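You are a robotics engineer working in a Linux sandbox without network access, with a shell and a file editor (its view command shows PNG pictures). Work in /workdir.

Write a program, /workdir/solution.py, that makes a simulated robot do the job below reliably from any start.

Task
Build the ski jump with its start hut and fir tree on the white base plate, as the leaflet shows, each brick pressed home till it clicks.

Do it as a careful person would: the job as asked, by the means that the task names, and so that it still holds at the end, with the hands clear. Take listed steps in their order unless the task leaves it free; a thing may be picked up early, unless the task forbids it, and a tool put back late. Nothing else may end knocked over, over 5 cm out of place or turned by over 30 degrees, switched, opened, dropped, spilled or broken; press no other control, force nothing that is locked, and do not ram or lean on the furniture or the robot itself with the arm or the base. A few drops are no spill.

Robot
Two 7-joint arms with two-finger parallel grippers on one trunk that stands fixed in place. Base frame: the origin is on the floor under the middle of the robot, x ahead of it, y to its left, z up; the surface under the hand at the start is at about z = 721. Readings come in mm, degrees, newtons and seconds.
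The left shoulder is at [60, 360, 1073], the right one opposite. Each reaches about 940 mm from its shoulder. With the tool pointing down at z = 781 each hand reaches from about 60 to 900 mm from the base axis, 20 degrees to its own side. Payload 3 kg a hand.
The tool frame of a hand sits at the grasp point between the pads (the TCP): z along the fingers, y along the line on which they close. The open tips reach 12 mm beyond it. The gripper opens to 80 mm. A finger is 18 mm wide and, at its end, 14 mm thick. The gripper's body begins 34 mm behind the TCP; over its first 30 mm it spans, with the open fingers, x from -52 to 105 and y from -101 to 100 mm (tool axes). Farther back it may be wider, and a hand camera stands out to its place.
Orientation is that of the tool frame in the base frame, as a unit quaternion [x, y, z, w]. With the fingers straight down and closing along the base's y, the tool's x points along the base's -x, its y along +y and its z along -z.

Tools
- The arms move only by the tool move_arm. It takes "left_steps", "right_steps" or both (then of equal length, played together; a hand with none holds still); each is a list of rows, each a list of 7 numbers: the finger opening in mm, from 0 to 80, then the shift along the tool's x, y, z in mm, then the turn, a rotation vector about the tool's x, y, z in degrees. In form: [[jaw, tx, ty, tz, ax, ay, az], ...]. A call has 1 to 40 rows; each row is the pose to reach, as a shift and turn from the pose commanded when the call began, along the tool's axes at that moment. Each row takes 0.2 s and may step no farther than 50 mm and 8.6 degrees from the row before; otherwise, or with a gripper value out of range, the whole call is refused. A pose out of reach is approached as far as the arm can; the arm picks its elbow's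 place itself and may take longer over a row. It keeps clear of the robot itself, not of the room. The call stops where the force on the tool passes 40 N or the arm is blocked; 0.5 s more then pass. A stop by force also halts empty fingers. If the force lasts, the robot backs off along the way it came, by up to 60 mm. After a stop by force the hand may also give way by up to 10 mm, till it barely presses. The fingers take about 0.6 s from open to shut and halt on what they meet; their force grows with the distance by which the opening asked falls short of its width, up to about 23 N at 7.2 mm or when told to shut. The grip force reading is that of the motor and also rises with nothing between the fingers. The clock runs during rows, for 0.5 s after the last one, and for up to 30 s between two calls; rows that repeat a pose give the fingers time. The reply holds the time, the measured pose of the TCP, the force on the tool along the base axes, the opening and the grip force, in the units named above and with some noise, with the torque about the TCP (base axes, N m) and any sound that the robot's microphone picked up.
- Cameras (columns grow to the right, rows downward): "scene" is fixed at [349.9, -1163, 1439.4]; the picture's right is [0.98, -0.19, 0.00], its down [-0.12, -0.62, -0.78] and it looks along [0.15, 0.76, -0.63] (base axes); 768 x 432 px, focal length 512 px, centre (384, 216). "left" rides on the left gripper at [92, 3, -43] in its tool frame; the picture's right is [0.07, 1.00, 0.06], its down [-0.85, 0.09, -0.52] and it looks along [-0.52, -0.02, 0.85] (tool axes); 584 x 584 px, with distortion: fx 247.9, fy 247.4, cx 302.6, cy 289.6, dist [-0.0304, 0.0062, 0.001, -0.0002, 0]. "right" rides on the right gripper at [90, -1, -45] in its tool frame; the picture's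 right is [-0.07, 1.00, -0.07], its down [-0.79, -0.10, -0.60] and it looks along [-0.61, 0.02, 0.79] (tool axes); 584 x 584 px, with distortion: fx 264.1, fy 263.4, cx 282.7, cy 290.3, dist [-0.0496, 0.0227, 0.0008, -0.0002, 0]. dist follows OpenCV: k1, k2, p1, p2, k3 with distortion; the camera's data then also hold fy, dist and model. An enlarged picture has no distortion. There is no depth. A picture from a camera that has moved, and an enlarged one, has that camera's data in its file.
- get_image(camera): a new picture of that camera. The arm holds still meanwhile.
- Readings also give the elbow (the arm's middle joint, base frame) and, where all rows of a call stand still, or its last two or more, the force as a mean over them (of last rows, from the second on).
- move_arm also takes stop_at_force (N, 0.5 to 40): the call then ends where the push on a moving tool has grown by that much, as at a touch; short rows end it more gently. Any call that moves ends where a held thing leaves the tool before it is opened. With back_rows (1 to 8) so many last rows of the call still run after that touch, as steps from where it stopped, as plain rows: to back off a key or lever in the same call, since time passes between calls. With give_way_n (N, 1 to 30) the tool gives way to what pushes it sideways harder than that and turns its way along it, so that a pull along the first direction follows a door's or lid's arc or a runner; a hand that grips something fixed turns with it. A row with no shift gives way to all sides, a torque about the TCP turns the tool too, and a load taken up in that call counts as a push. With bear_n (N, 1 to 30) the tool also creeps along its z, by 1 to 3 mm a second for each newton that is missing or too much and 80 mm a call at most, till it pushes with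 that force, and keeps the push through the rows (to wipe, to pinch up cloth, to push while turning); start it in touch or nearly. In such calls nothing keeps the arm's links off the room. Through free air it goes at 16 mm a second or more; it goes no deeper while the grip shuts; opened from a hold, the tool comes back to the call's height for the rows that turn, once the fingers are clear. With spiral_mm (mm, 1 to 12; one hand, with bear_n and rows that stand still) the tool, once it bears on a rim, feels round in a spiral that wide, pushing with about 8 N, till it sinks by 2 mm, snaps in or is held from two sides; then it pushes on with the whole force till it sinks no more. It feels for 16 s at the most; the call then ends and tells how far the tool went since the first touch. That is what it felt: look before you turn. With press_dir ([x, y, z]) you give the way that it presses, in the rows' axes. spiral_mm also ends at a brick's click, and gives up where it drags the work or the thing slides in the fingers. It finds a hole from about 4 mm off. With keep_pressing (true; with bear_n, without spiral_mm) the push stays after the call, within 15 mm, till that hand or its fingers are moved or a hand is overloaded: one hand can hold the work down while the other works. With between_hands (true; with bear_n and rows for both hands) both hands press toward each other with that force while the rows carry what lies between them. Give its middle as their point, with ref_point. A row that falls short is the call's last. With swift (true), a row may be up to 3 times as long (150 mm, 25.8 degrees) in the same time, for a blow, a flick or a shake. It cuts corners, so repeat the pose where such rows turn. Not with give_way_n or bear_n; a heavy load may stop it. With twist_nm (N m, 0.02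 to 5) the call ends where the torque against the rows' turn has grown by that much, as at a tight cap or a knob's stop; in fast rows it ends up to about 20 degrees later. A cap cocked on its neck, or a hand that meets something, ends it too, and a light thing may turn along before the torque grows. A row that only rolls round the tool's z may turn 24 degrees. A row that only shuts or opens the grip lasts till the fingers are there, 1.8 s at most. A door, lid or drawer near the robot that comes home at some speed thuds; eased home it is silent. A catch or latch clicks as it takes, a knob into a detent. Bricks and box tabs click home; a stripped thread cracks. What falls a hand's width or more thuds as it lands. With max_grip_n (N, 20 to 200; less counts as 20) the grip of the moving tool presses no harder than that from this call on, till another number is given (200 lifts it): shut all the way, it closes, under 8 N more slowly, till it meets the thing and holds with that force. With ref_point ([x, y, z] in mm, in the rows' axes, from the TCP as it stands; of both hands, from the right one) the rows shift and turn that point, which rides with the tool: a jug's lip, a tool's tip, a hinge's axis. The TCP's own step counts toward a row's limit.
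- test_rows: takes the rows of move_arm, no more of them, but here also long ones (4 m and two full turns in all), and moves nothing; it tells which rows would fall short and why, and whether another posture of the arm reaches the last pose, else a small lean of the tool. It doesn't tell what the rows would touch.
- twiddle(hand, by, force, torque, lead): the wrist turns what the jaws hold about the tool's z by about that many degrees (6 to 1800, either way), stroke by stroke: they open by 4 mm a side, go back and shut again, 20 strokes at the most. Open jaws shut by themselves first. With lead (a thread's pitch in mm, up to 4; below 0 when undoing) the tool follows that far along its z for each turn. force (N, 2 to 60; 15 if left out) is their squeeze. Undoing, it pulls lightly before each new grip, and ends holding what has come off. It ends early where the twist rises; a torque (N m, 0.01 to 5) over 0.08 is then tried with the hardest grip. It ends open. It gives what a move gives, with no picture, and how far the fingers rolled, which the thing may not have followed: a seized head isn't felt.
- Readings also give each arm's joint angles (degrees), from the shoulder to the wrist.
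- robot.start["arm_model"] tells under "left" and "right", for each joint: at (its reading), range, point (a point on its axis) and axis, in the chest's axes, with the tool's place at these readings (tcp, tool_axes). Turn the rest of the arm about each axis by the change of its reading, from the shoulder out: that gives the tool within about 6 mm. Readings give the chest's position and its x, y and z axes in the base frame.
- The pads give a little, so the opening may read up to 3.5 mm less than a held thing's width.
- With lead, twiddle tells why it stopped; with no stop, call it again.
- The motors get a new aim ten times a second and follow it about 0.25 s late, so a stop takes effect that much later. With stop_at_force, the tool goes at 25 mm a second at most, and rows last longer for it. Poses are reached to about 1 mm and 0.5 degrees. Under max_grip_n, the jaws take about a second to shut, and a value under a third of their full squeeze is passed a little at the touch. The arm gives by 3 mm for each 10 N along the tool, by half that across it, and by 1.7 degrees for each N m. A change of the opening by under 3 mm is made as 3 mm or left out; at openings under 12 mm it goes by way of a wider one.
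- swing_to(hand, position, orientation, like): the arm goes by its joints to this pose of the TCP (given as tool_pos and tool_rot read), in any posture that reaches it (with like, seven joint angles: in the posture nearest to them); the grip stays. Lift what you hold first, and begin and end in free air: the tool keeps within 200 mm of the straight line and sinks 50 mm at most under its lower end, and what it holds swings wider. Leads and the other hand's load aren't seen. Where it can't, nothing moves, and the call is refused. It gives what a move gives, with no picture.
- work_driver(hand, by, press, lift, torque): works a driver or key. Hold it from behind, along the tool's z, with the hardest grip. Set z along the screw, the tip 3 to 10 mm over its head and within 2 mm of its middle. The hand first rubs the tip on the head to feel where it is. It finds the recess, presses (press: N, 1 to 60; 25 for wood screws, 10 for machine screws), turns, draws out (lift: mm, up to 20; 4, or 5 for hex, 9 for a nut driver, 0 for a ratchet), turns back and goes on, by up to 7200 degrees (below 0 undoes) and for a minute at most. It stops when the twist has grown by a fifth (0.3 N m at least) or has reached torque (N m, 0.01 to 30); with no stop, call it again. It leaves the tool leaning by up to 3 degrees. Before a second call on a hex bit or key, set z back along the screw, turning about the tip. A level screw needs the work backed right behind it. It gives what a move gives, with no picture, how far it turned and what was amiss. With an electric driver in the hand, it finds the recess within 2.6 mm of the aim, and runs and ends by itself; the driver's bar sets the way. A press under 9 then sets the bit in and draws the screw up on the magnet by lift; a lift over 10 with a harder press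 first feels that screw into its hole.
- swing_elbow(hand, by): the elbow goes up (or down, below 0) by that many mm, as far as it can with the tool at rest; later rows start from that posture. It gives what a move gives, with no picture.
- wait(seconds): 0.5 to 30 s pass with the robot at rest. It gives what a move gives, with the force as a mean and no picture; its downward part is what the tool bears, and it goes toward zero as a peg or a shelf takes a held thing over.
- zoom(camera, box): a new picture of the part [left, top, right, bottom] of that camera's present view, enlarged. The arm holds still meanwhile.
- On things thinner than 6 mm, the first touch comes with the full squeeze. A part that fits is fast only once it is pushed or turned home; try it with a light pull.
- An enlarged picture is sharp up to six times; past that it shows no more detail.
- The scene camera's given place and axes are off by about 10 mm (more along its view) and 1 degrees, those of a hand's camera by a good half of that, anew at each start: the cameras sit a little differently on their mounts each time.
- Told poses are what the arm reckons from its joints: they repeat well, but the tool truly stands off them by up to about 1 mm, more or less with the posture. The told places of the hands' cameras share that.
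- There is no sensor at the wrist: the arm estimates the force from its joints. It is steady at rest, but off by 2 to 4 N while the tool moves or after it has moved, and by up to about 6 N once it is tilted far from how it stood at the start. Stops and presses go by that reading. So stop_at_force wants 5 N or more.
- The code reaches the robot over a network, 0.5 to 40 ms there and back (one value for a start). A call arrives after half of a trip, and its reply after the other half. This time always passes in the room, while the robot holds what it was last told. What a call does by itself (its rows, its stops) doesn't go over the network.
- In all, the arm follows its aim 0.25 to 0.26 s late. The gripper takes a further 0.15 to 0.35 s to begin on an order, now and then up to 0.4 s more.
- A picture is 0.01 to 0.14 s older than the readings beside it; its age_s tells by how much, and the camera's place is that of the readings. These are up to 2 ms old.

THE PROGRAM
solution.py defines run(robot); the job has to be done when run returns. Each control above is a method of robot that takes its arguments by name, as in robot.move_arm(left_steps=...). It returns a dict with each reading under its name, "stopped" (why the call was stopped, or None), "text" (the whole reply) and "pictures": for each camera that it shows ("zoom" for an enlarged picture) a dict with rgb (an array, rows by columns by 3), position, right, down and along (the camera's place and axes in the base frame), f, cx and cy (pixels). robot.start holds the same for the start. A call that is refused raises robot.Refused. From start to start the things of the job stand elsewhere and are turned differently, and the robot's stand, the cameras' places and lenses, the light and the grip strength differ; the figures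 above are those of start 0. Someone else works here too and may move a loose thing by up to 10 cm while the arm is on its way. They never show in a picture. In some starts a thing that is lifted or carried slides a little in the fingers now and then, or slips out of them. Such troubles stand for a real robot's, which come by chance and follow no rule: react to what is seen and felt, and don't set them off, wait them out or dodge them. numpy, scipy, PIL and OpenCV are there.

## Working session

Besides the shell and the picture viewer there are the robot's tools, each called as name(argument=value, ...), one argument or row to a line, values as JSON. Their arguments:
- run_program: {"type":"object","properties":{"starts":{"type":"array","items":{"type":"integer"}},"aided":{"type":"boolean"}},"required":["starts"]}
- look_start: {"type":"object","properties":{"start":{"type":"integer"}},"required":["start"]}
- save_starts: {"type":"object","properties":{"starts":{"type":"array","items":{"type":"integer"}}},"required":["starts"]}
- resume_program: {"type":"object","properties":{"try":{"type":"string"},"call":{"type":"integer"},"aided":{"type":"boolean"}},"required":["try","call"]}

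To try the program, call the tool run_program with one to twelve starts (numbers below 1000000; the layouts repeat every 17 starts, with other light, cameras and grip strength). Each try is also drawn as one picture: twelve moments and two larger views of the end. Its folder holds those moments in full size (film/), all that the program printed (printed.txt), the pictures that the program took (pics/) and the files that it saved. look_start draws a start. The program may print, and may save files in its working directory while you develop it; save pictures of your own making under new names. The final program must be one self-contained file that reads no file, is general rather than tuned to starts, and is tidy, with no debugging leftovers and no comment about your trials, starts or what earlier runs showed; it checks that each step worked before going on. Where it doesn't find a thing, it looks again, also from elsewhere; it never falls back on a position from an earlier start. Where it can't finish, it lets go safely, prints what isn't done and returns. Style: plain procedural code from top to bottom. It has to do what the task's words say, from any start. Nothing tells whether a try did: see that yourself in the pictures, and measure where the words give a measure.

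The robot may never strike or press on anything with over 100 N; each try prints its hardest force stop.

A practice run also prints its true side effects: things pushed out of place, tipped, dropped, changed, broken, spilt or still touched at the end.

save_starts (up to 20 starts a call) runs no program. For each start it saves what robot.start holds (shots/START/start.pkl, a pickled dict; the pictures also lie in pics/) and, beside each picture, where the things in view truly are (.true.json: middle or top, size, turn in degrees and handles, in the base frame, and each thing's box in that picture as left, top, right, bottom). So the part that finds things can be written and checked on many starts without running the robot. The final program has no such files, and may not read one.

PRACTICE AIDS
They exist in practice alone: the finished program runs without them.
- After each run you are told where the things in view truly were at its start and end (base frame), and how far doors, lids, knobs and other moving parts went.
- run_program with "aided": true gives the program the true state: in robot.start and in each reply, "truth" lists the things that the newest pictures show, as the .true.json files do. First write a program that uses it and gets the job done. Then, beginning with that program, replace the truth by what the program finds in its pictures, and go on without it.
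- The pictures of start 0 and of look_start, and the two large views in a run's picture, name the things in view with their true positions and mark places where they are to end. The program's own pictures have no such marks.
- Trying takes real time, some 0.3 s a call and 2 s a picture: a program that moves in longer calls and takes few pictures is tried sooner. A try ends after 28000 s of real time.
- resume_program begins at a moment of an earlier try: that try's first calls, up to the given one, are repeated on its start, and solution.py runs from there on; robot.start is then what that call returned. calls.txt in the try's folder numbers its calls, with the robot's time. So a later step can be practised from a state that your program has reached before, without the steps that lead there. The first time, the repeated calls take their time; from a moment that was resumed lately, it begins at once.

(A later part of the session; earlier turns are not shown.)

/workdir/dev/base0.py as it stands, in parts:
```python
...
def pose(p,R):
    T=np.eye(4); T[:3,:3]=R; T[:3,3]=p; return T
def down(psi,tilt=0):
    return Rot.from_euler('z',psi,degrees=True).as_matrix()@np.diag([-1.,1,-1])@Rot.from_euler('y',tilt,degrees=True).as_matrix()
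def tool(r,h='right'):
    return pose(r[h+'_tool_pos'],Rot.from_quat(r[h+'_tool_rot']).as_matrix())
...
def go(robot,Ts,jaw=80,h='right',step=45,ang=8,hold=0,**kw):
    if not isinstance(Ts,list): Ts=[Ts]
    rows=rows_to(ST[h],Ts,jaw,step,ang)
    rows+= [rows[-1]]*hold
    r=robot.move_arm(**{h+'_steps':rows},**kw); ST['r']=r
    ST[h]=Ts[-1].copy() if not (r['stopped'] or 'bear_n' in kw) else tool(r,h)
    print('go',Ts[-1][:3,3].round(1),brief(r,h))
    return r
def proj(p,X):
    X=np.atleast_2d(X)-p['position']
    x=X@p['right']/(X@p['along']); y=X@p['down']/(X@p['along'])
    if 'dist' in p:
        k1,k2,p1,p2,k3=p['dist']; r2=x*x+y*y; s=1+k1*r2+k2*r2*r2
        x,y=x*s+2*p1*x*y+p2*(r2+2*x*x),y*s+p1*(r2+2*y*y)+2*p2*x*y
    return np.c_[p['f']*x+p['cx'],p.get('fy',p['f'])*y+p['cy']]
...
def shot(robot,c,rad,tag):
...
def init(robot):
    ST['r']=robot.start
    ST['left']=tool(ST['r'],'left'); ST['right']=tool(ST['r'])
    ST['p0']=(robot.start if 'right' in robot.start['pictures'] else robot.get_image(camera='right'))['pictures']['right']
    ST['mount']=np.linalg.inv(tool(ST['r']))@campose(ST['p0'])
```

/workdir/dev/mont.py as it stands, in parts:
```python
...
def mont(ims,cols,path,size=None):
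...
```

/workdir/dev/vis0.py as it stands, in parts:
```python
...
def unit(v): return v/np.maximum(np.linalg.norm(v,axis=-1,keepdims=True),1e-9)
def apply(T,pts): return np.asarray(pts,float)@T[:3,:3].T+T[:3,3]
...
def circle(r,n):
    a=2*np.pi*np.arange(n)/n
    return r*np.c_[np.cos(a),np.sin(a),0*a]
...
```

```bash
cd /workdir && cat dev/e6.py && cat dev/g3.py && cat dev/mont.py && cat truth.py && cat dev/e4.py
```

```text
def hand(p,psi,tilt=0): return pose(p,down(psi,tilt))
def run(robot):
    init(robot)
    go(robot,pose([400,330,1050],down(0)),h='left')
    go(robot,hand([420,-380,1070],15),hold=2)
    v=prep(shot(robot,[600,-350,720],np.array([900,900,0])*.3,'wide'))
    robot.zoom(camera='right',box=[0,0,584,584])
    t=[t for t in robot.start['truth'] if 'base' in t['name']][0]
    c=np.array(t['centre'])-[0,0,6]; yaw=t['yaw']-180
    shot(robot,c,np.array([120,120,0]),'plate0')
    W=level(*c,yaw)
    for x,y,z,psi,tilt in ((30,-40,130,0,0),(-60,-20,130,90,0),(60,-20,130,90,0),(0,-20,140,90,-20),(0,20,110,90,25),(-30,-40,130,170,0)):
        go(robot,W@hand([x,y,z],psi,tilt),hold=3)
        shot(robot,c,np.array([110,110,0]),'cal')
    go(robot,hand(c+[-50,-50,335],60))
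    F=level(*c,-45)
    for s,t in ((-400,-80),(-400,120),(-200,120),(-200,-80),(0,-80),(0,120),(200,120),(200,-80),(400,-80),(400,120)):
        q=apply(F,[s,t,0]); d=q[:2]-[60,-360]; r=np.hypot(*d); d/=r
        go(robot,hand(np.r_[[60,-360]+d*np.clip(r-30,320,740),c[2]+335],np.degrees(np.arctan2(d[1],d[0]))),hold=2)
        shot(robot,q,np.array([150,150,0]),'survey')
    print(' '*2500)
exec(open('dev/base0.py').read()); exec(open('dev/vis0.py').read()); exec(open('dev/mont.py').read())
s,P=pickle.load(open('runs/006_start0/d.pkl','rb'))
s,P2=pickle.load(open('runs/007_start0/d.pkl','rb'))
V=[prep(P[i]) for i in (1,3,5,7,9)]+[prep(p) for i,p in enumerate(P2[:8]) if i!=1]
obs=[];items=[]
for v in V:
    T,n=find_lattice(v,v['told'],[567,-448,741])
    W=v['told']@T
    if abs(yaw_of(W)+45)>90: W=W@level(0,0,0,180)
    v['cam']=v['told']
    W2,sc,ms=fit([v],PLATE,W,reaches=(1,.7,.5,.5))
    obs.append(inv(v['told'])@W2); items.append([v,(12,8,'F'),obs[-1]])
def res(x):
    E=motion(x[:6]); W=level(*x[6:])
    return np.concatenate([vec(inv(W)@v['told']@E@o)*[1,1,1,3,3,3] for v,o in zip(V,obs)])
r=least_squares(res,np.r_[np.zeros(6),567,-448,721,-50]); print(r.x); print(r.fun.reshape(-1,6))
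E=motion(r.x[:6])
SH={'two-by-four brick':(4,2,'T'),'two-by-two brick':(2,2,'T'),'two-by-three sloped':(3,2,'T','slope'),'two-by-two sloped':(2,2,'T','slope'),'tile':(2,1,'F','tile'),'three-by-four':(4,3,'F'),'window':(2,1,'W'),'two-by-four building':(4,2,'F')}
def mk(a): return make_shape(a[0],a[1],{'T':TALL,'F':FLAT,'W':2*TALL}[a[2]],*a[3:])
items=items[:5]
for p,t in list(zip(P[10:],s['truth'][1:]))+list(zip(P2[-2:],s['truth'][11:13])):
    a=[v for k,v in SH.items() if k in t['name']][0]; sh=mk(a)
    v=prep(p); v['cam']=v['told']@E
    W,sc,ms=fit([v],sh,level(*t['centre'][:2],r.x[8],t['yaw']),free=(0,1,5))
    W2,sc2,ms=fit([v],sh,W,reaches=(1,.7,.5,.5))
    print(t['name'],t['centre'],t['yaw'],vec(W),round(sc,2),vec(inv(W)@W2),round(sc2,2))
    items.append([v,a,inv(v['cam'])@W2])
names='STUD_H STUD_R HOLE_R LIP GAP TALL FLAT'.split()
for sub in (items[5:],items[:5]):
  for it in range(4):
    A=np.eye(7)*1;b=np.zeros(7)
    for item in sub:
        v,a,T=item; v['cam']=np.eye(4); sh=mk(a)
        T,sc,ms=fit([v],sh,T,reaches=(.7,.5,.5)); item[2]=T; m=ms[0]
        r0=misfit(v,m,T); w=m['w']/(1+(r0/.15)**2)**2
        J=[(misfit(v,m,T@motion(d*.01))-r0)/.01 for d in np.eye(6)]
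        for n in names:
            globals()[n]+=1e-5; J.append((misfit(v,dict(m,pts=mk(a)['edges'][m['idx'],:3]),T)-r0)/1e-5); globals()[n]-=1e-5
        J=np.array(J).T; H=J.T@(w[:,None]*J); g=J.T@(w*r0)
        K=H[6:,:6]@inv(H[:6,:6]); A+=H[6:,6:]-K@H[:6,6:]; b+=g[6:]-K@g[:6]
    for n,d in zip(names,-np.linalg.solve(A,b)): globals()[n]+=d
    print({n:round(float(globals()[n]),3) for n in names})
import numpy as np,cv2
def mont(ims,cols,path,size=None):
    if size: ims=[cv2.resize(i,(size,size*i.shape[0]//i.shape[1]),interpolation=cv2.INTER_AREA) for i in ims]
    h=max(i.shape[0] for i in ims); w=max(i.shape[1] for i in ims)
    out=np.zeros((h*((len(ims)+cols-1)//cols),w*cols,3),np.uint8)
    for k,i in enumerate(ims):
        if i.ndim==2: i=np.dstack([i]*3)
        out[k//cols*h:k//cols*h+i.shape[0],k%cols*w:k%cols*w+i.shape[1]]=i
    cv2.imwrite(path,out[...,::-1])
import json,glob,pickle,sys,os,numpy as np
def truth(s):
    seen={}
    for f in glob.glob(f'shots/{s}/pics/*.true.json'):
        for t in json.load(open(f))['things']:
            seen[(t['name'],tuple(t.get('centre',t.get('top',[]))))]=t
    return list(seen.values())
if __name__=='__main__':
  names={}
  for s in sorted(map(int,os.listdir('shots')),key=lambda s:(s%17,s)):
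    T=truth(s)
    for t in T: names.setdefault((t['name'],tuple(t['size']),t['tilt']),0); names[(t['name'],tuple(t['size']),t['tilt'])]+=1
    p=[t for t in T if 'base' in t['name']][0]
    D=sorted([(round(np.hypot(t['centre'][0]-60,t['centre'][1]+360)),t['name'][:14]) for t in T if '-by-' in t['name']])
    print(s,len(T),p['centre'],p['yaw'],D[0][0],D[-3:])
  for k,v in names.items(): print(k,v)
E=motion([-2.29,-2.12,17.39,0.07,-0.08,-0.2]); W0=level(567.24,-447.28,721.,-50.04)
MT=motion([90.45,-1.15,-45.35,-31.87,-27.42,91.6]); M=MT@E
def save(robot):
    for p in PICS: p.pop('img',None)
    pickle.dump((robot.start,PICS),open('d.pkl','wb'))
def look(robot,c,rad,tag):
    ST['mount']=M
    v=prep(shot(robot,c,np.array(rad),tag)); v['cam']=v['told']@E; v['tool']=v['told']@inv(MT); return v
def up(d): return level(0,0,d,0)
def pick(robot,sh,B,tip,psi=180,width=31.5,dx=0):
    G=pose([dx,0,12.3+tip],down(psi))
    T=up(70)@B@G
    a,b=yaw_of(ST['right']@level(0,0,0,180)),yaw_of(T@level(0,0,0,180))
    a=(a+135)%360-135; b=(b+135)%360-135
    go(robot,up(max(0,830-ST['right'][2,3]))@ST['right'],jaw=width+14)
    go(robot,[pose((T[:3,3]+ST['right'][:3,3])/2+[0,0,30],down((a+b)/2)),T],jaw=width+14,hold=2)
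    v=look(robot,B[:3,3]+[0,0,10],[35,35,12],'pre')
    B,sc,_=fit([v],sh,B,free=(0,1,5))
    if sc<.5:
        t=min([t for t in v['truth'] if abs(t['size'][0]-sh['size'][0])<1 and abs(t['size'][1]-sh['size'][1])<1],key=lambda t:np.hypot(*(t['centre'][:2]-B[:2,3])))
        print('moved',t); y=yaw_of(B); y+=(t['yaw']-y+90)%180-90
        return pick(robot,sh,level(*t['centre'][:2],721,y),tip,psi,width,dx)
    B,sc,_=fit([v],sh,B,free=(0,1,2,5),reaches=(1,.5,.5)); print('brick',vec(B),sc)
    go(robot,[up(25)@B@G,B@G],jaw=width+14,step=15,hold=1)
    go(robot,B@G,jaw=0,hold=1)
    go(robot,up(70)@B@G,jaw=0,hold=1,step=25)
    return inv(G)
def aim(robot,sh,H,Tg):
    T=up(10)@W0@Tg@inv(H)
    a,b=yaw_of(ST['right']@level(0,0,0,180)),yaw_of(T@level(0,0,0,180))
    a=(a+135)%360-135; b=(b+135)%360-135
    z=max(830,T[2,3]+30)
    go(robot,[pose(np.r_[ST['right'][:2,3],z],down(a)),pose(np.r_[(T[:2,3]+ST['right'][:2,3])/2,z],down((a+b)/2)),up(z-T[2,3])@T],jaw=0)
    go(robot,T,jaw=0,hold=3,step=20)
    v=look(robot,(T@H)[:3,3]+[0,0,10],[25,25,12],'held'); v['H']=H
    B,sc,_=fit([v],sh,v['tool']@H); print('held',vec(inv(v['tool']@H)@B),sc)
    H=inv(v['tool'])@B
    v=look(robot,W0[:3,3],[200,200,0],'site')
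    W,sc,_=fit([v],PLATE,W0,reaches=(3,2,1.5,1,.7,.5,.5)); print('plate',vec(inv(W0)@W),sc,'tool-cmd',vec(inv(ST['right'])@v['tool']))
    W0[:]=level(*W[:3,3],yaw_of(W)); return W@Tg@inv(H)


def mv(robot,T,C,jaw=0,hold=0,tag='',**kw):
    rows=rows_to(ST['right'],[C],jaw,kw.pop('step',10)); rows+=[rows[-1]]*hold
    r=robot.move_arm(right_steps=rows,**kw); ST['r']=r; ST['right']=C if not r['stopped'] else tool(r)
    A=tool(r); e=np.r_[A[:3,3]-T[:3,3],vec(A@inv(T))[3:]]
    if tag: print(tag,'cmd',C[:3,3]-T[:3,3],'err',e,'F',r['right_wrist_force'],r.get('heard',''),r['stopped'] or '')
    return r,e
def nudge(C,e): return pose(C[:3,3]+e[:3],motion(e)[:3,:3]@C[:3,:3])
def settle(robot,T,tag=''):
    C=up(7)@T
    r,e=mv(robot,T,C,hold=1)
    for dz in (6,5.2,4.6,4.0):
        C=nudge(C,-e*.8*[1,1,0,1,1,1]); C[2,3]=T[2,3]+dz
        r,e=mv(robot,T,C,tag=tag)
    return C
def press(robot,T,C,seq):
    f0=np.array(ST['r']['right_wrist_force'])
    for dz in seq:
        f=ST['r']['right_wrist_force']-f0
        C=C.copy(); C[2,3]=T[2,3]+dz; C[:2,3]+=f[:2]/8
        r,e=mv(robot,T,C,tag='press')
        if 'heard' in r or r['right_wrist_force'][2]>34: break
    C=tool(r)
    mv(robot,T,C,hold=1,tag='unload'); mv(robot,T,C,jaw=42,tag='open'); mv(robot,T,up(40)@C,jaw=42)
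def run(robot):
    init(robot)
    go(robot,pose([400,330,1050],down(0)),h='left')
    sh=make_shape(4,2,TALL)
    H=pick(robot,sh,level(541.5,-628,721,-44),7)
    T=aim(robot,sh,H,level(-64,-32,6.4,0))
    press(robot,T,settle(robot,T,'settle'),np.arange(2.5,-14,-1.5))
    sh=make_shape(2,2,TALL)
    H=pick(robot,sh,level(401,-417,721,-98),7)
    T0=aim(robot,sh,H,level(0,-32,6.4,0))
    for ax,vals in ((0,(0,.3,-.3,.6,-.6,.9,-.9,1.3,-1.3)),(1,(.3,-.3,.6,-.6,.9,-.9,1.3,-1.3)),(5,(1,2,3,4))):
        for d in vals:
            T=T0@motion(np.eye(6)[ax]*d)
            C=settle(robot,T); C=C.copy(); C[2,3]=T[2,3]+1.2
            mv(robot,T,C,hold=1,tag=f'probe {ax} {d}')
            mv(robot,T,up(6)@C)
    T0=aim(robot,sh,H,level(0,-32,6.4,0))
    T=T0@motion([1,1,0,0,0,0]); C=settle(robot,T)
    r,e=mv(robot,T0,C,hold=5,bear_n=20,spiral_mm=3,tag='spiral'); print(r['text'][-500:])
    save(robot)
```

View /workdir/pics/leaf.png

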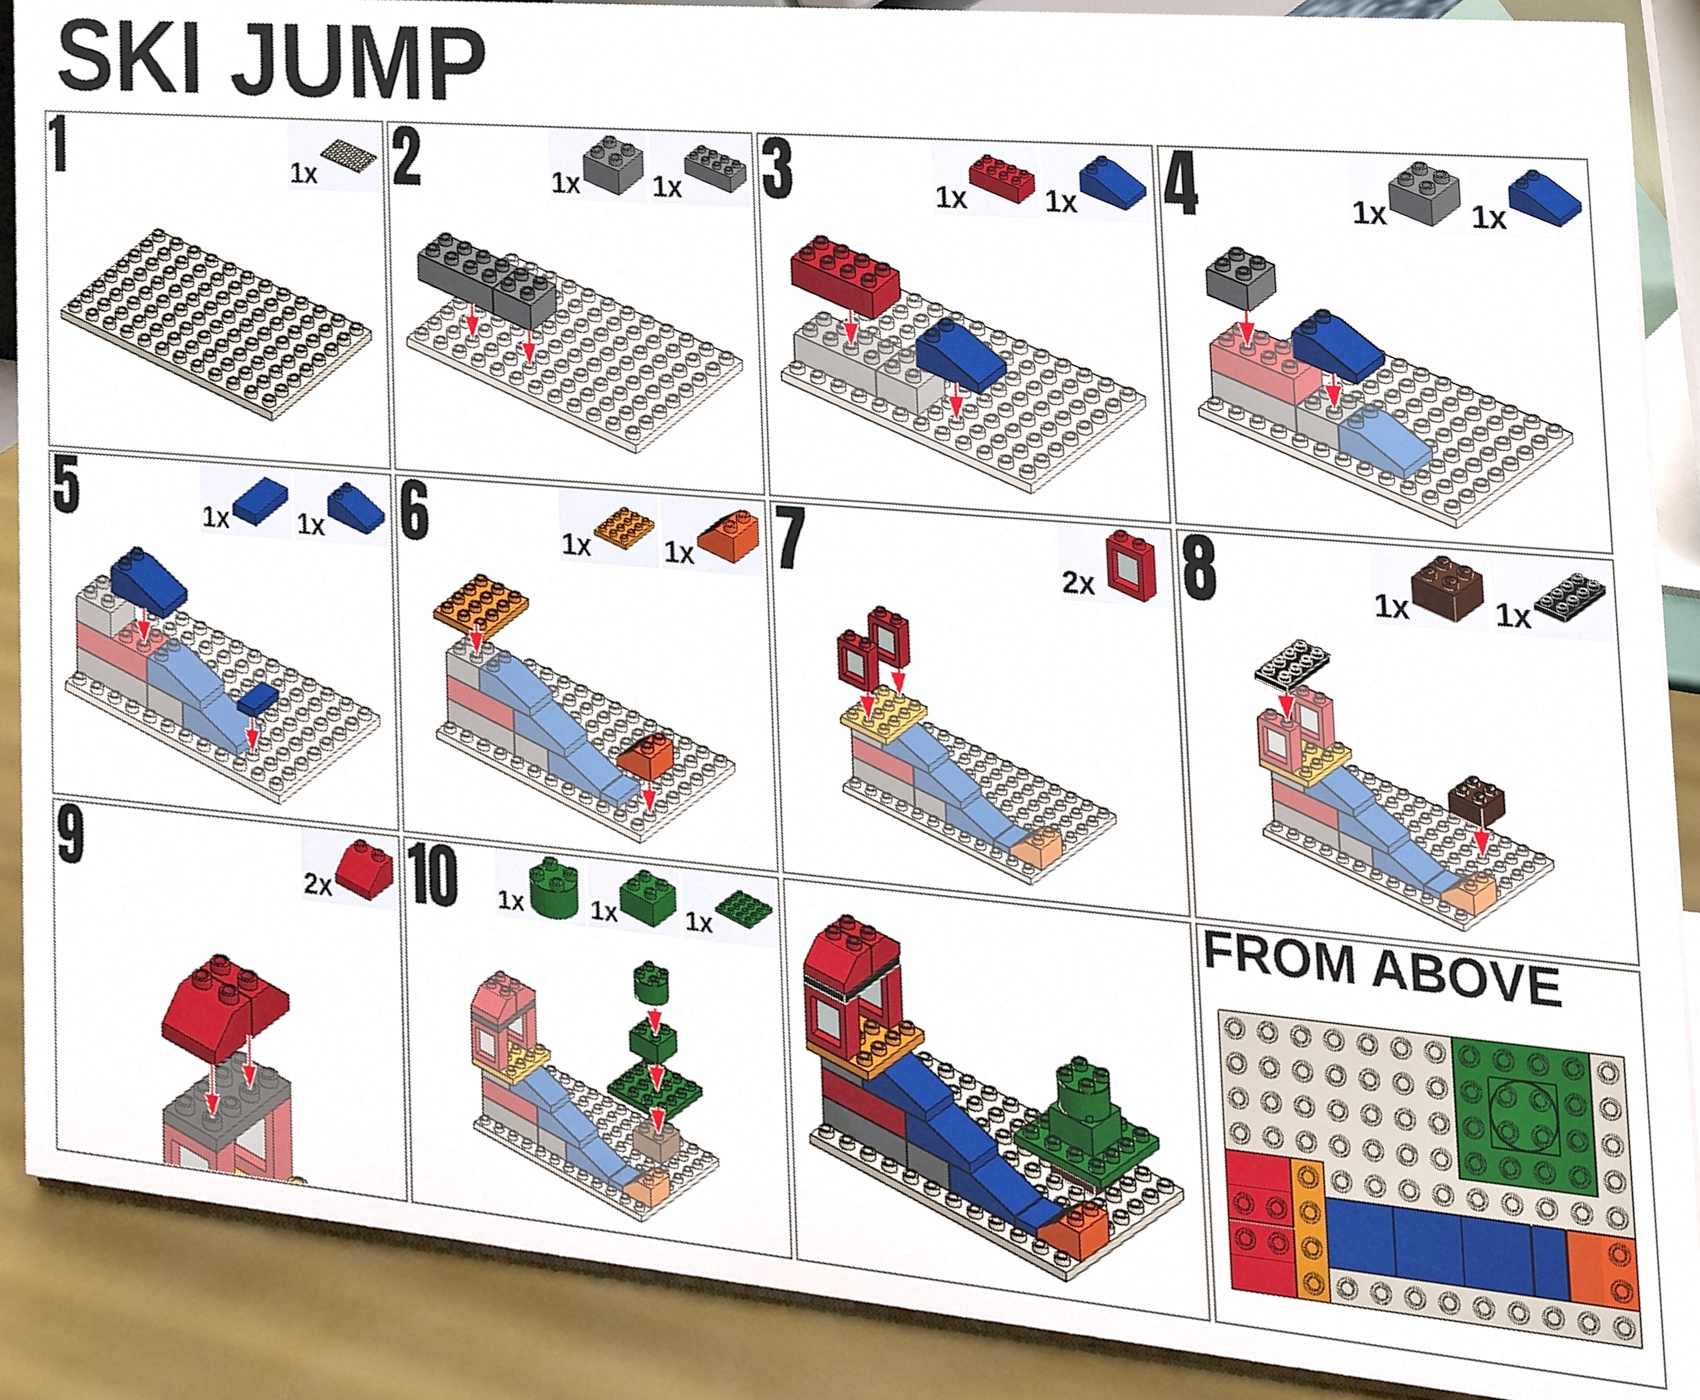

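View /workdir/start0/pics/000_scene.png

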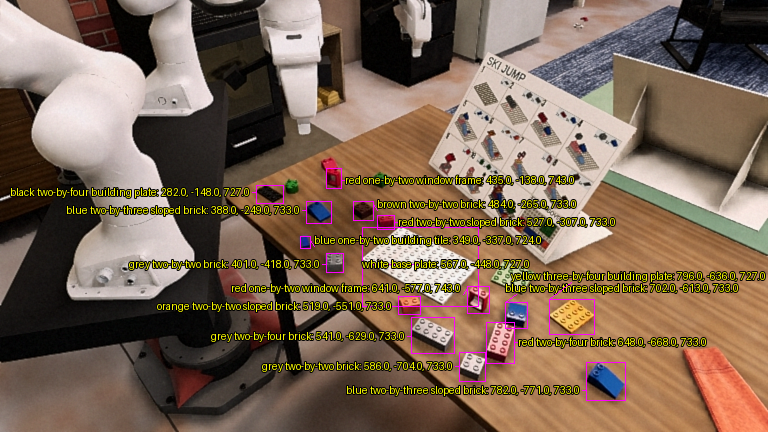

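```bash
cd /workdir && ls runs/012_start1/pics | head -50 && cat runs/012_start1/pics/$(ls runs/012_start1/pics | grep 'zoom.json' | head -1) && python -c "
exec(open('dev/mont.py').read())
import glob
ims=[]
for s in (1,2,3,8):
    f=sorted(glob.glob(f'runs/012_start{s}/pics/*_zoom.png'))
    ims+=[cv2.imread(f[k])[...,::-1] for k in (1,11,16)]
mont(ims,3,'pics/m.png',500)
"
```

```text
000_left.json
000_left.png
000_right.json
000_right.png
000_scene.json
000_scene.png
003_zoom.json
003_zoom.png
004_zoom.json
004_zoom.png
005_zoom.json
005_zoom.png
008_zoom.json
008_zoom.png
010_zoom.json
010_zoom.png
013_zoom.json
013_zoom.png
015_zoom.json
015_zoom.png
017_zoom.json
017_zoom.png
020_zoom.json
020_zoom.png
024_zoom.json
024_zoom.png
026_zoom.json
026_zoom.png
028_zoom.json
028_zoom.png
031_zoom.json
031_zoom.png
033_zoom.json
033_zoom.png
035_zoom.json
035_zoom.png
038_zoom.json
038_zoom.png
040_zoom.json
040_zoom.png
042_zoom.json
042_zoom.png
045_zoom.json
045_zoom.png
{"position": [331.7, -403.3, 1111.7], "right": [-0.2094, 0.9774, -0.028], "down": [0.8103, 0.1894, 0.5545], "along": [0.5473, 0.0934, -0.8317], "f": 358.1, "cx": 240.4, "cy": 370.6, "age_s": 0.1}
```

View /workdir/pics/m.png

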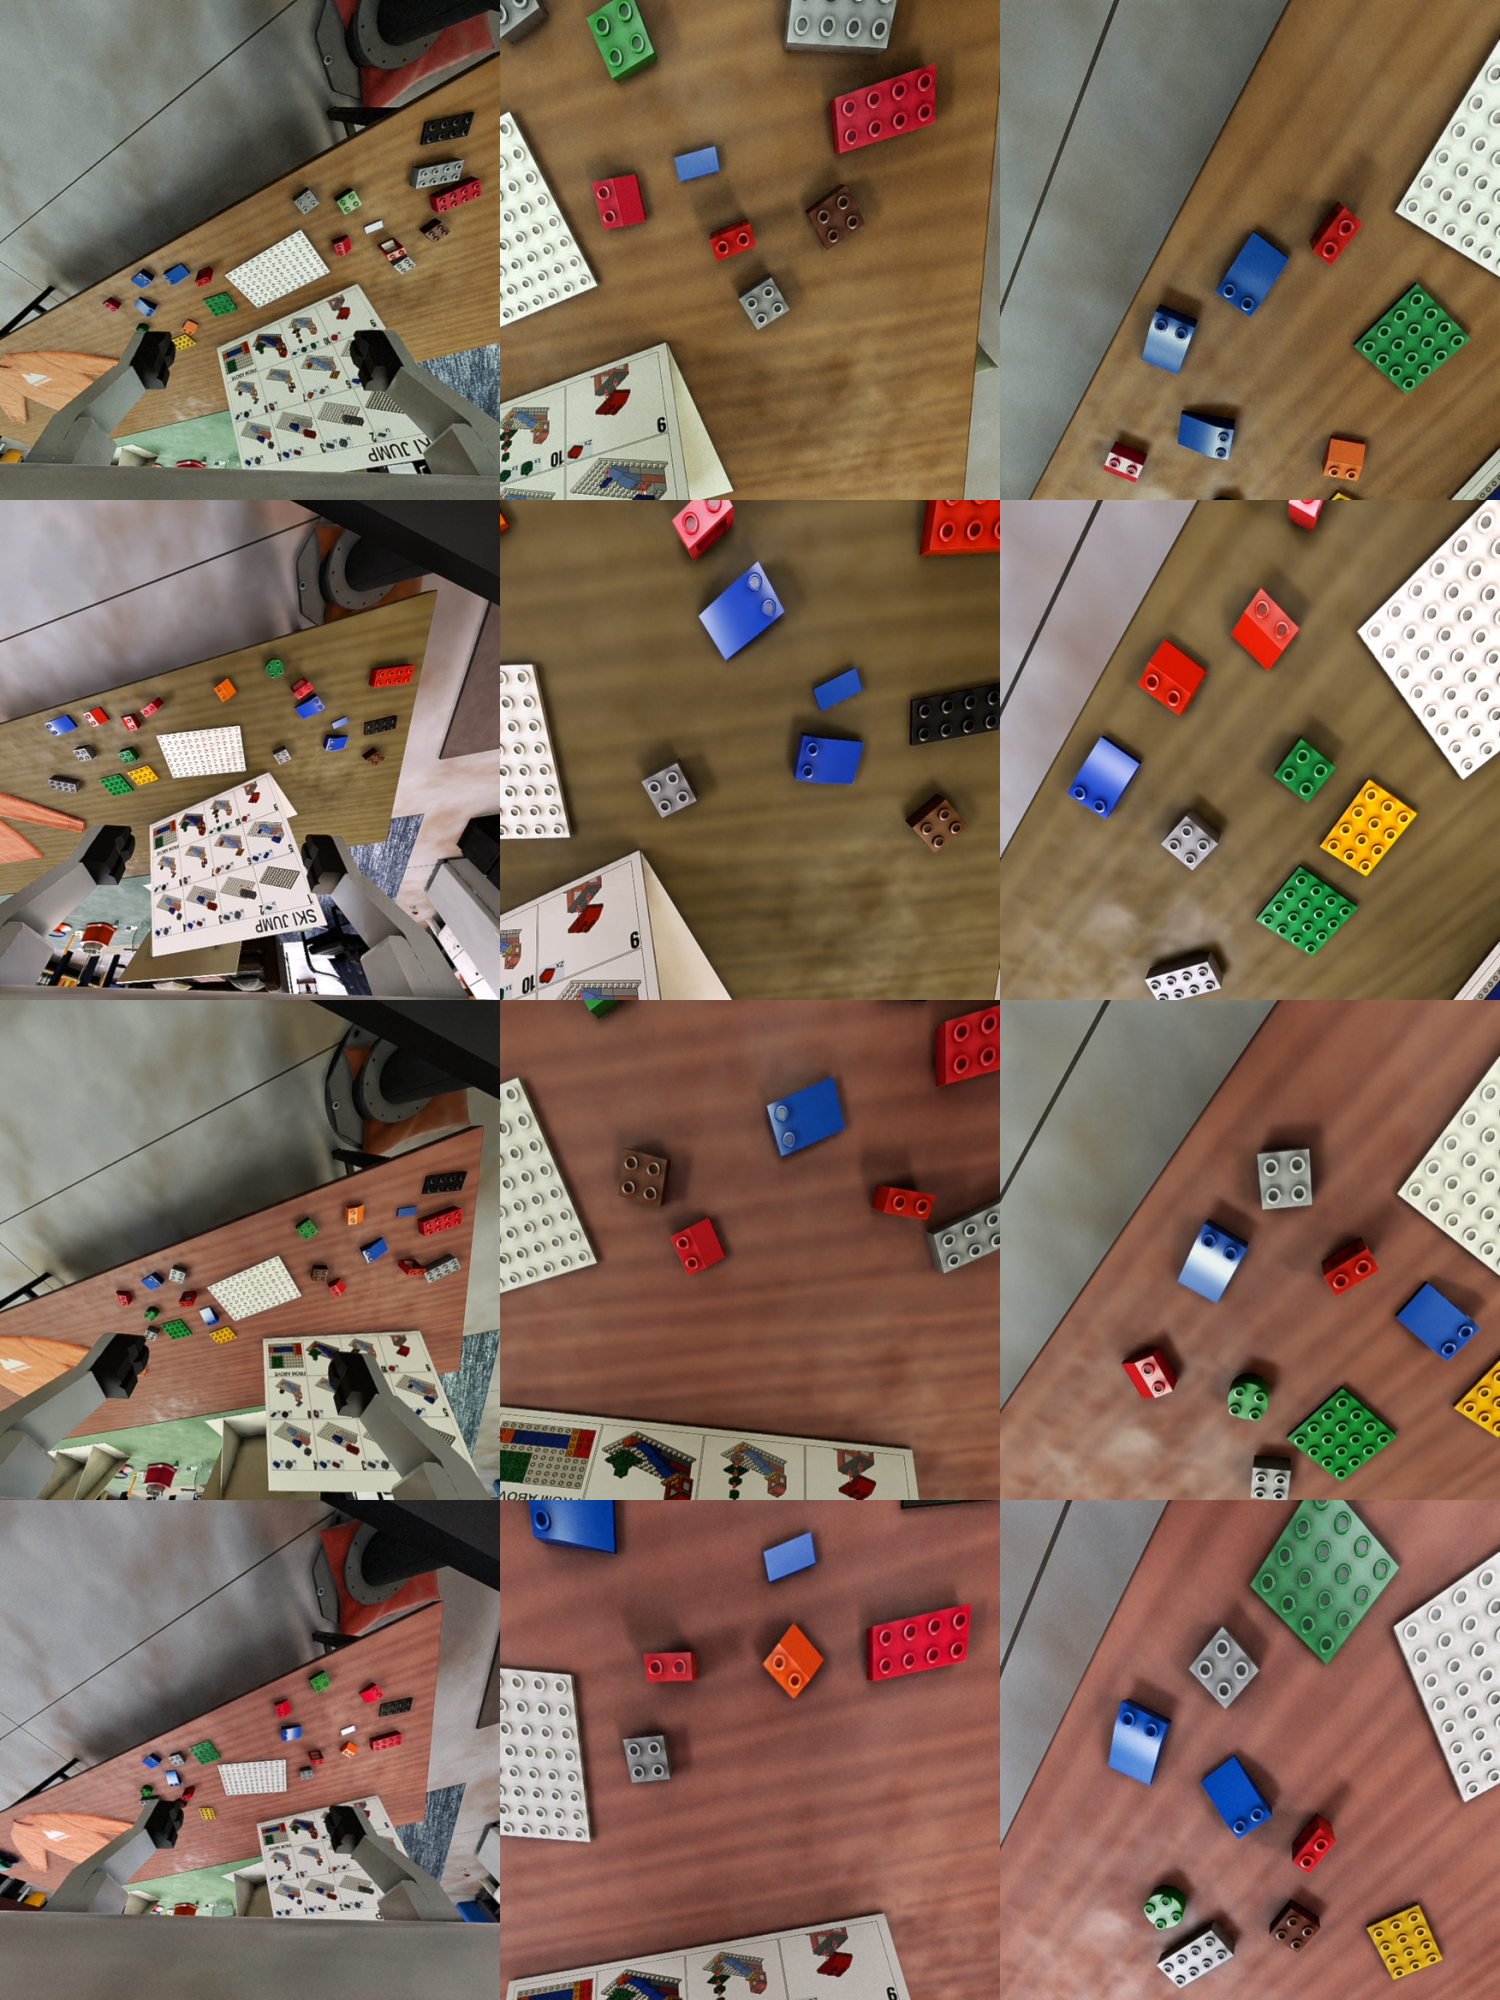

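```bash
cd /workdir && cat > dev/e7.py <<'EOF'
def hand(p,psi,tilt=0): return pose(p,down(psi,tilt))
def run(robot):
    init(robot)
    go(robot,pose([400,330,1050],down(0)),h='left')
    s=robot.start['pictures']['scene']
    robot.get_image(camera='scene')
    go(robot,hand([420,-380,1070],30,-25),hold=2)
    robot.zoom(camera='right',box=[0,0,584,584])
    t=[t for t in robot.start['truth'] if 'base' in t['name']][0]
    c=np.array(t['centre'])+[150,150,100]
    shot(robot,c,np.array([130,130,100]),'leaf')
    P=np.array([450,-650,1000.])
    d=unit(P+[0,40,50]-s['position']); z=unit(np.array([0,0,-1.])+d*d[2]); y=np.cross(z,d)
    out=[]
    for ang,jaw in ((0,32),(90,32),(90,80)):
        R=np.c_[np.cross(d,z),d,z]@Rot.from_euler('z',-ang,degrees=True).as_matrix()
        r=go(robot,pose(P,R),jaw=jaw,hold=3)
        m=proj(s,P-z*70)[0]
        p=robot.zoom(camera='scene',box=[m[0]-160,m[1]-90,m[0]+160,m[1]+90])['pictures']['zoom']
        out.append((tool(r),dict(p)))
        m=proj(s,P-z*20)[0]
        p=robot.zoom(camera='scene',box=[m[0]-96,m[1]-54,m[0]+96,m[1]+54])['pictures']['zoom']
        out.append((tool(r),dict(p)))
    pickle.dump(out,open('d.pkl','wb'))
    print(' '*2500)
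EOF
cat dev/base0.py dev/vis0.py dev/e7.py > solution.py
```

```text
(no output)
```

run_program(
  starts=[5005,77778],
  aided=true,
)

```text
start 5005: the program crashed; ended at 10 s after 7 calls; force stops 0; side effects: none; picture: runs/013_start5005/film.png
truly, at the start (base frame, mm): white base plate middle [678.0, -286.0, 724.0], turned 116.0 degrees; grey two-by-four brick middle [477.0, -12.0, 730.0], turned -1.0 degrees; grey two-by-two brick middle [698.0, -611.0, 730.0], turned 160.0 degrees; blue two-by-three sloped brick middle [661.0, -556.0, 730.0], turned -164.0 degrees; red two-by-four brick middle [373.0, -111.0, 730.0], turned -41.0 degrees; blue two-by-three sloped brick middle [661.0, -468.0, 730.0], turned 149.0 degrees; grey two-by-two brick middle [824.0, -607.0, 730.0], turned 126.0 degrees; blue two-by-three sloped brick middle [520.0, -211.0, 730.0], turned -69.0 degrees; blue one-by-two building tile middle [406.0, -253.0, 722.0], turned -82.0 degrees; orange two-by-two sloped brick middle [457.0, -187.0, 730.0], turned 120.0 degrees; yellow three-by-four building plate middle [906.0, -447.0, 724.0], turned 7.0 degrees; red one-by-two window frame middle [568.0, -453.0, 740.0], turned -87.0 degrees; red one-by-two window frame middle [507.0, -153.0, 740.0], turned 155.0 degrees; black two-by-four building plate middle [319.0, -164.0, 724.0], turned -36.0 degrees; brown two-by-two brick middle [502.0, -364.0, 730.0], turned 0.0 degrees; red two-by-two sloped brick middle [463.0, -277.0, 730.0], turned 111.0 degrees
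truly, at the end (base frame, mm): white base plate middle [678.0, -286.0, 724.0], turned 116.0 degrees; grey two-by-four brick middle [477.0, -12.0, 730.0], turned -1.0 degrees; grey two-by-two brick middle [698.0, -611.0, 730.0], turned 160.0 degrees; blue two-by-three sloped brick middle [661.0, -556.0, 730.0], turned -164.0 degrees; red two-by-four brick middle [373.0, -111.0, 730.0], turned -41.0 degrees; blue two-by-three sloped brick middle [661.0, -468.0, 730.0], turned 149.0 degrees; grey two-by-two brick middle [824.0, -607.0, 730.0], turned 126.0 degrees; blue two-by-three sloped brick middle [520.0, -211.0, 730.0], turned -69.0 degrees; blue one-by-two building tile middle [406.0, -253.0, 722.0], turned -82.0 degrees; orange two-by-two sloped brick middle [457.0, -187.0, 730.0], turned 120.0 degrees; yellow three-by-four building plate middle [906.0, -447.0, 724.0], turned 7.0 degrees; red one-by-two window frame middle [568.0, -453.0, 740.0], turned -87.0 degrees; red one-by-two window frame middle [507.0, -153.0, 740.0], turned 155.0 degrees; black two-by-four building plate middle [319.0, -164.0, 724.0], turned -36.0 degrees; brown two-by-two brick middle [502.0, -364.0, 730.0], turned 0.0 degrees; red two-by-two sloped brick middle [463.0, -277.0, 730.0], turned 111.0 degrees
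go [ 400.  330. 1050.] t=1.9 p=[399.7, 330.2, 1049.7] e=[ 0.11  0.11 -0.34] F=[0.3, -0.2, 0.3] M=[0.23, 0.04, -0.07] o=79.9 g=0.0 []
go [ 420. -380. 1070.] t=3.9 p=[419.7, -380.0, 1070.0] e=[ 30.16 -24.98  -0.04] F=[0.3, 0.3, 0.2] M=[-0.16, 0.07, 0.18] o=79.9 g=0.0 []
go [ 450. -650. 1000.] t=9.6 p=[449.9, -650.2, 999.9] e=[-144.44   -0.07  -19.01] F=[-0.1, 1.3, -0.7] M=[-0.18, -0.08, 0.05] o=32.3 g=0.0 []
Traceback (most recent call last):
  File "solution.py", line 242, in run
    p=robot.zoom(camera='scene',box=[m[0]-160,m[1]-90,m[0]+160,m[1]+90])['pictures']['zoom']
      ~~~~~~~~~~^^^^^^^^^^^^^^^^^^^^^^^^^^^^^^^^^^^^^^^^^^^^^^^^^^^^^^^^
Refused: -50.153482921650664 is not a number from 0 to 432

start 77778: the program crashed; ended at 11 s after 7 calls; force stops 0; side effects: none; picture: runs/013_start77778/film.png
truly, at the start (base frame, mm): white base plate middle [656.0, -310.0, 723.0], turned 138.0 degrees; grey two-by-four brick middle [448.0, 43.0, 730.0], turned 149.0 degrees; grey two-by-two brick middle [666.0, -492.0, 730.0], turned 178.0 degrees; blue two-by-three sloped brick middle [773.0, -396.0, 730.0], turned -134.0 degrees; red two-by-four brick middle [362.0, -36.0, 730.0], turned -44.0 degrees; blue two-by-three sloped brick middle [457.0, -112.0, 730.0], turned 143.0 degrees; grey two-by-two brick middle [898.0, -533.0, 730.0], turned 168.0 degrees; blue two-by-three sloped brick middle [713.0, -549.0, 730.0], turned -38.0 degrees; blue one-by-two building tile middle [367.0, -102.0, 721.0], turned -61.0 degrees; orange two-by-two sloped brick middle [404.0, -192.0, 730.0], turned 120.0 degrees; yellow three-by-four building plate middle [840.0, -341.0, 723.0], turned -41.0 degrees; red one-by-two window frame middle [723.0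, -456.0, 739.0], turned -65.0 degrees; red one-by-two window frame middle [463.0, -24.0, 739.0], turned 113.0 degrees; black two-by-four building plate middle [302.0, -75.0, 723.0], turned -64.0 degrees; brown two-by-two brick middle [550.0, -192.0, 730.0], turned -72.0 degrees; red two-by-two sloped brick middle [570.0, -134.0, 730.0], turned 145.0 degrees
truly, at the end (base frame, mm): white base plate middle [656.0, -310.0, 723.0], turned 138.0 degrees; grey two-by-four brick middle [448.0, 43.0, 730.0], turned 149.0 degrees; grey two-by-two brick middle [666.0, -492.0, 730.0], turned 178.0 degrees; blue two-by-three sloped brick middle [773.0, -396.0, 730.0], turned -134.0 degrees; red two-by-four brick middle [362.0, -36.0, 730.0], turned -44.0 degrees; blue two-by-three sloped brick middle [457.0, -112.0, 730.0], turned 143.0 degrees; grey two-by-two brick middle [898.0, -533.0, 730.0], turned 168.0 degrees; blue two-by-three sloped brick middle [713.0, -549.0, 730.0], turned -38.0 degrees; blue one-by-two building tile middle [367.0, -102.0, 721.0], turned -61.0 degrees; orange two-by-two sloped brick middle [404.0, -192.0, 730.0], turned 120.0 degrees; yellow three-by-four building plate middle [840.0, -341.0, 723.0], turned -41.0 degrees; red one-by-two window frame middle [723.0, -456.0, 739.0], turned -65.0 degrees; red one-by-two window frame middle [463.0, -24.0, 739.0], turned 113.0 degrees; black two-by-four building plate middle [302.0, -75.0, 723.0], turned -64.0 degrees; brown two-by-two brick middle [550.0, -192.0, 730.0], turned -72.0 degrees; red two-by-two sloped brick middle [570.0, -134.0, 730.0], turned 145.0 degrees
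go [ 400.  330. 1050.] t=3.1 p=[399.9, 329.2, 1049.8] e=[0. 0. 0.] F=[-0.2, 0.3, 0.0] M=[-0.05, -0.1, -0.15] o=79.9 g=0.0 []
go [ 420. -380. 1070.] t=5.0 p=[419.9, -379.4, 1069.8] e=[ 30.18 -24.85  -0.12] F=[3.0, -1.0, -0.3] M=[0.1, 0.39, 0.19] o=79.9 g=0.0 []
go [ 450. -650. 1000.] t=10.8 p=[449.6, -650.0, 999.9] e=[-141.59   -0.15  -21.65] F=[1.2, -0.2, -1.7] M=[0.17, 0.22, 0.18] o=32.2 g=0.1 []
Traceback (most recent call last):
  File "solution.py", line 242, in run
    p=robot.zoom(camera='scene',box=[m[0]-160,m[1]-90,m[0]+160,m[1]+90])['pictures']['zoom']
      ~~~~~~~~~~^^^^^^^^^^^^^^^^^^^^^^^^^^^^^^^^^^^^^^^^^^^^^^^^^^^^^^^^
Refused: -19.277867296636998 is not a number from 0 to 432
```

```bash
cd /workdir && sed -i "s/P=np.array(\[450,-650,1000.\])/P=np.array(s['position'])+680*unit(np.array(s['along'])+.1*np.array(s['right'])-.05*np.array(s['down']))/; s/d=unit(P+\[0,40,50\]/d=unit(P+np.array([0,20,25])/" dev/e7.py && cat dev/base0.py dev/vis0.py dev/e7.py > solution.py
```

```text
(no output)
```

run_program(
  starts=[340],
  aided=true,
)

```text
start 340: the program ran to its end; ended at 16 s after 14 calls; force stops 0; side effects: none; picture: runs/014_start340/film.png
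truly, at the start (base frame, mm): white base plate middle [567.0, -448.0, 727.0], turned 130.0 degrees; grey two-by-four brick middle [541.0, -629.0, 733.0], turned 136.0 degrees; grey two-by-two brick middle [401.0, -418.0, 733.0], turned 82.0 degrees; blue two-by-three sloped brick middle [388.0, -249.0, 733.0], turned -58.0 degrees; red two-by-four brick middle [648.0, -668.0, 733.0], turned -125.0 degrees; blue two-by-three sloped brick middle [702.0, -613.0, 733.0], turned 59.0 degrees; grey two-by-two brick middle [586.0, -704.0, 733.0], turned 142.0 degrees; blue two-by-three sloped brick middle [782.0, -771.0, 733.0], turned -55.0 degrees; blue one-by-two building tile middle [349.0, -337.0, 724.0], turned -86.0 degrees; orange two-by-two sloped brick middle [519.0, -551.0, 733.0], turned 93.0 degrees; yellow three-by-four building plate middle [796.0, -636.0, 727.0], turned 25.0 degrees; red one-by-two window frame middle [641.0, -577.0, 743.0], turned -51.0 degrees; red one-by-two window frame middle [435.0, -138.0, 743.0], turned 139.0 degrees; black two-by-four building plate middle [282.0, -148.0, 727.0], turned -54.0 degrees; brown two-by-two brick middle [484.0, -265.0, 733.0], turned -61.0 degrees; red two-by-two sloped brick middle [527.0, -307.0, 733.0], turned 92.0 degrees
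truly, at the end (base frame, mm): white base plate middle [567.0, -448.0, 727.0], turned 130.0 degrees; grey two-by-four brick middle [541.0, -629.0, 733.0], turned 136.0 degrees; grey two-by-two brick middle [401.0, -418.0, 733.0], turned 82.0 degrees; blue two-by-three sloped brick middle [388.0, -249.0, 733.0], turned -58.0 degrees; grey two-by-two brick middle [586.0, -704.0, 733.0], turned 142.0 degrees; blue one-by-two building tile middle [349.0, -337.0, 724.0], turned -86.0 degrees; orange two-by-two sloped brick middle [519.0, -551.0, 733.0], turned 93.0 degrees; yellow three-by-four building plate middle [796.0, -636.0, 727.0], turned 25.0 degrees; red one-by-two window frame middle [641.0, -577.0, 743.0], turned -51.0 degrees; red one-by-two window frame middle [435.0, -138.0, 743.0], turned 139.0 degrees; black two-by-four building plate middle [282.0, -148.0, 727.0], turned -54.0 degrees; brown two-by-two brick middle [484.0, -265.0, 733.0], turned -61.0 degrees; red two-by-two sloped brick middle [527.0, -307.0, 733.0], turned 92.0 degrees; red two-by-two sloped brick middle [434.0, -65.0, 733.0], turned -71.0 degrees; green four-by-four building plate middle [732.0, -523.0, 727.0], turned -45.0 degrees; green two-by-two brick middle [547.0, -157.0, 733.0], turned 133.0 degrees
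```

```bash
cd /workdir && cat > dev/g4.py <<'EOF'
exec(open('dev/base0.py').read()); exec(open('dev/vis0.py').read()); exec(open('dev/mont.py').read())
import glob
out=pickle.load(open('runs/014_start340/d.pkl','rb'))
ims=[]
for k,ax in ((0,0),(2,1),(1,0),(3,1)):
    T,p=out[k]; im=p['rgb'].copy()
    st=20 if k in(0,2) else 10
    for a in range(-140,141,st):
        for z in range(-140,21,st):
            q=np.zeros(3); q[ax]=a; q[2]=z
            u=proj(p,apply(T,q))[0]
            cv2.circle(im,tuple(int(v) for v in u),2 if (a==0 or z==0) else 1,(255,0,0) if (a==0 or z==0) else (0,255,0),-1)
    ims.append(im)
mont(ims,2,'pics/m.png')
ims=[cv2.imread(sorted(glob.glob(f'runs/{d}/pics/*_zoom.png'))[1])[::-1,::-1,::-1] for d in ('013_start5005','013_start77778','014_start340')]
mont(ims,3,'pics/m2.png')
EOF
python dev/g4.py
```

```text
(no output)
```

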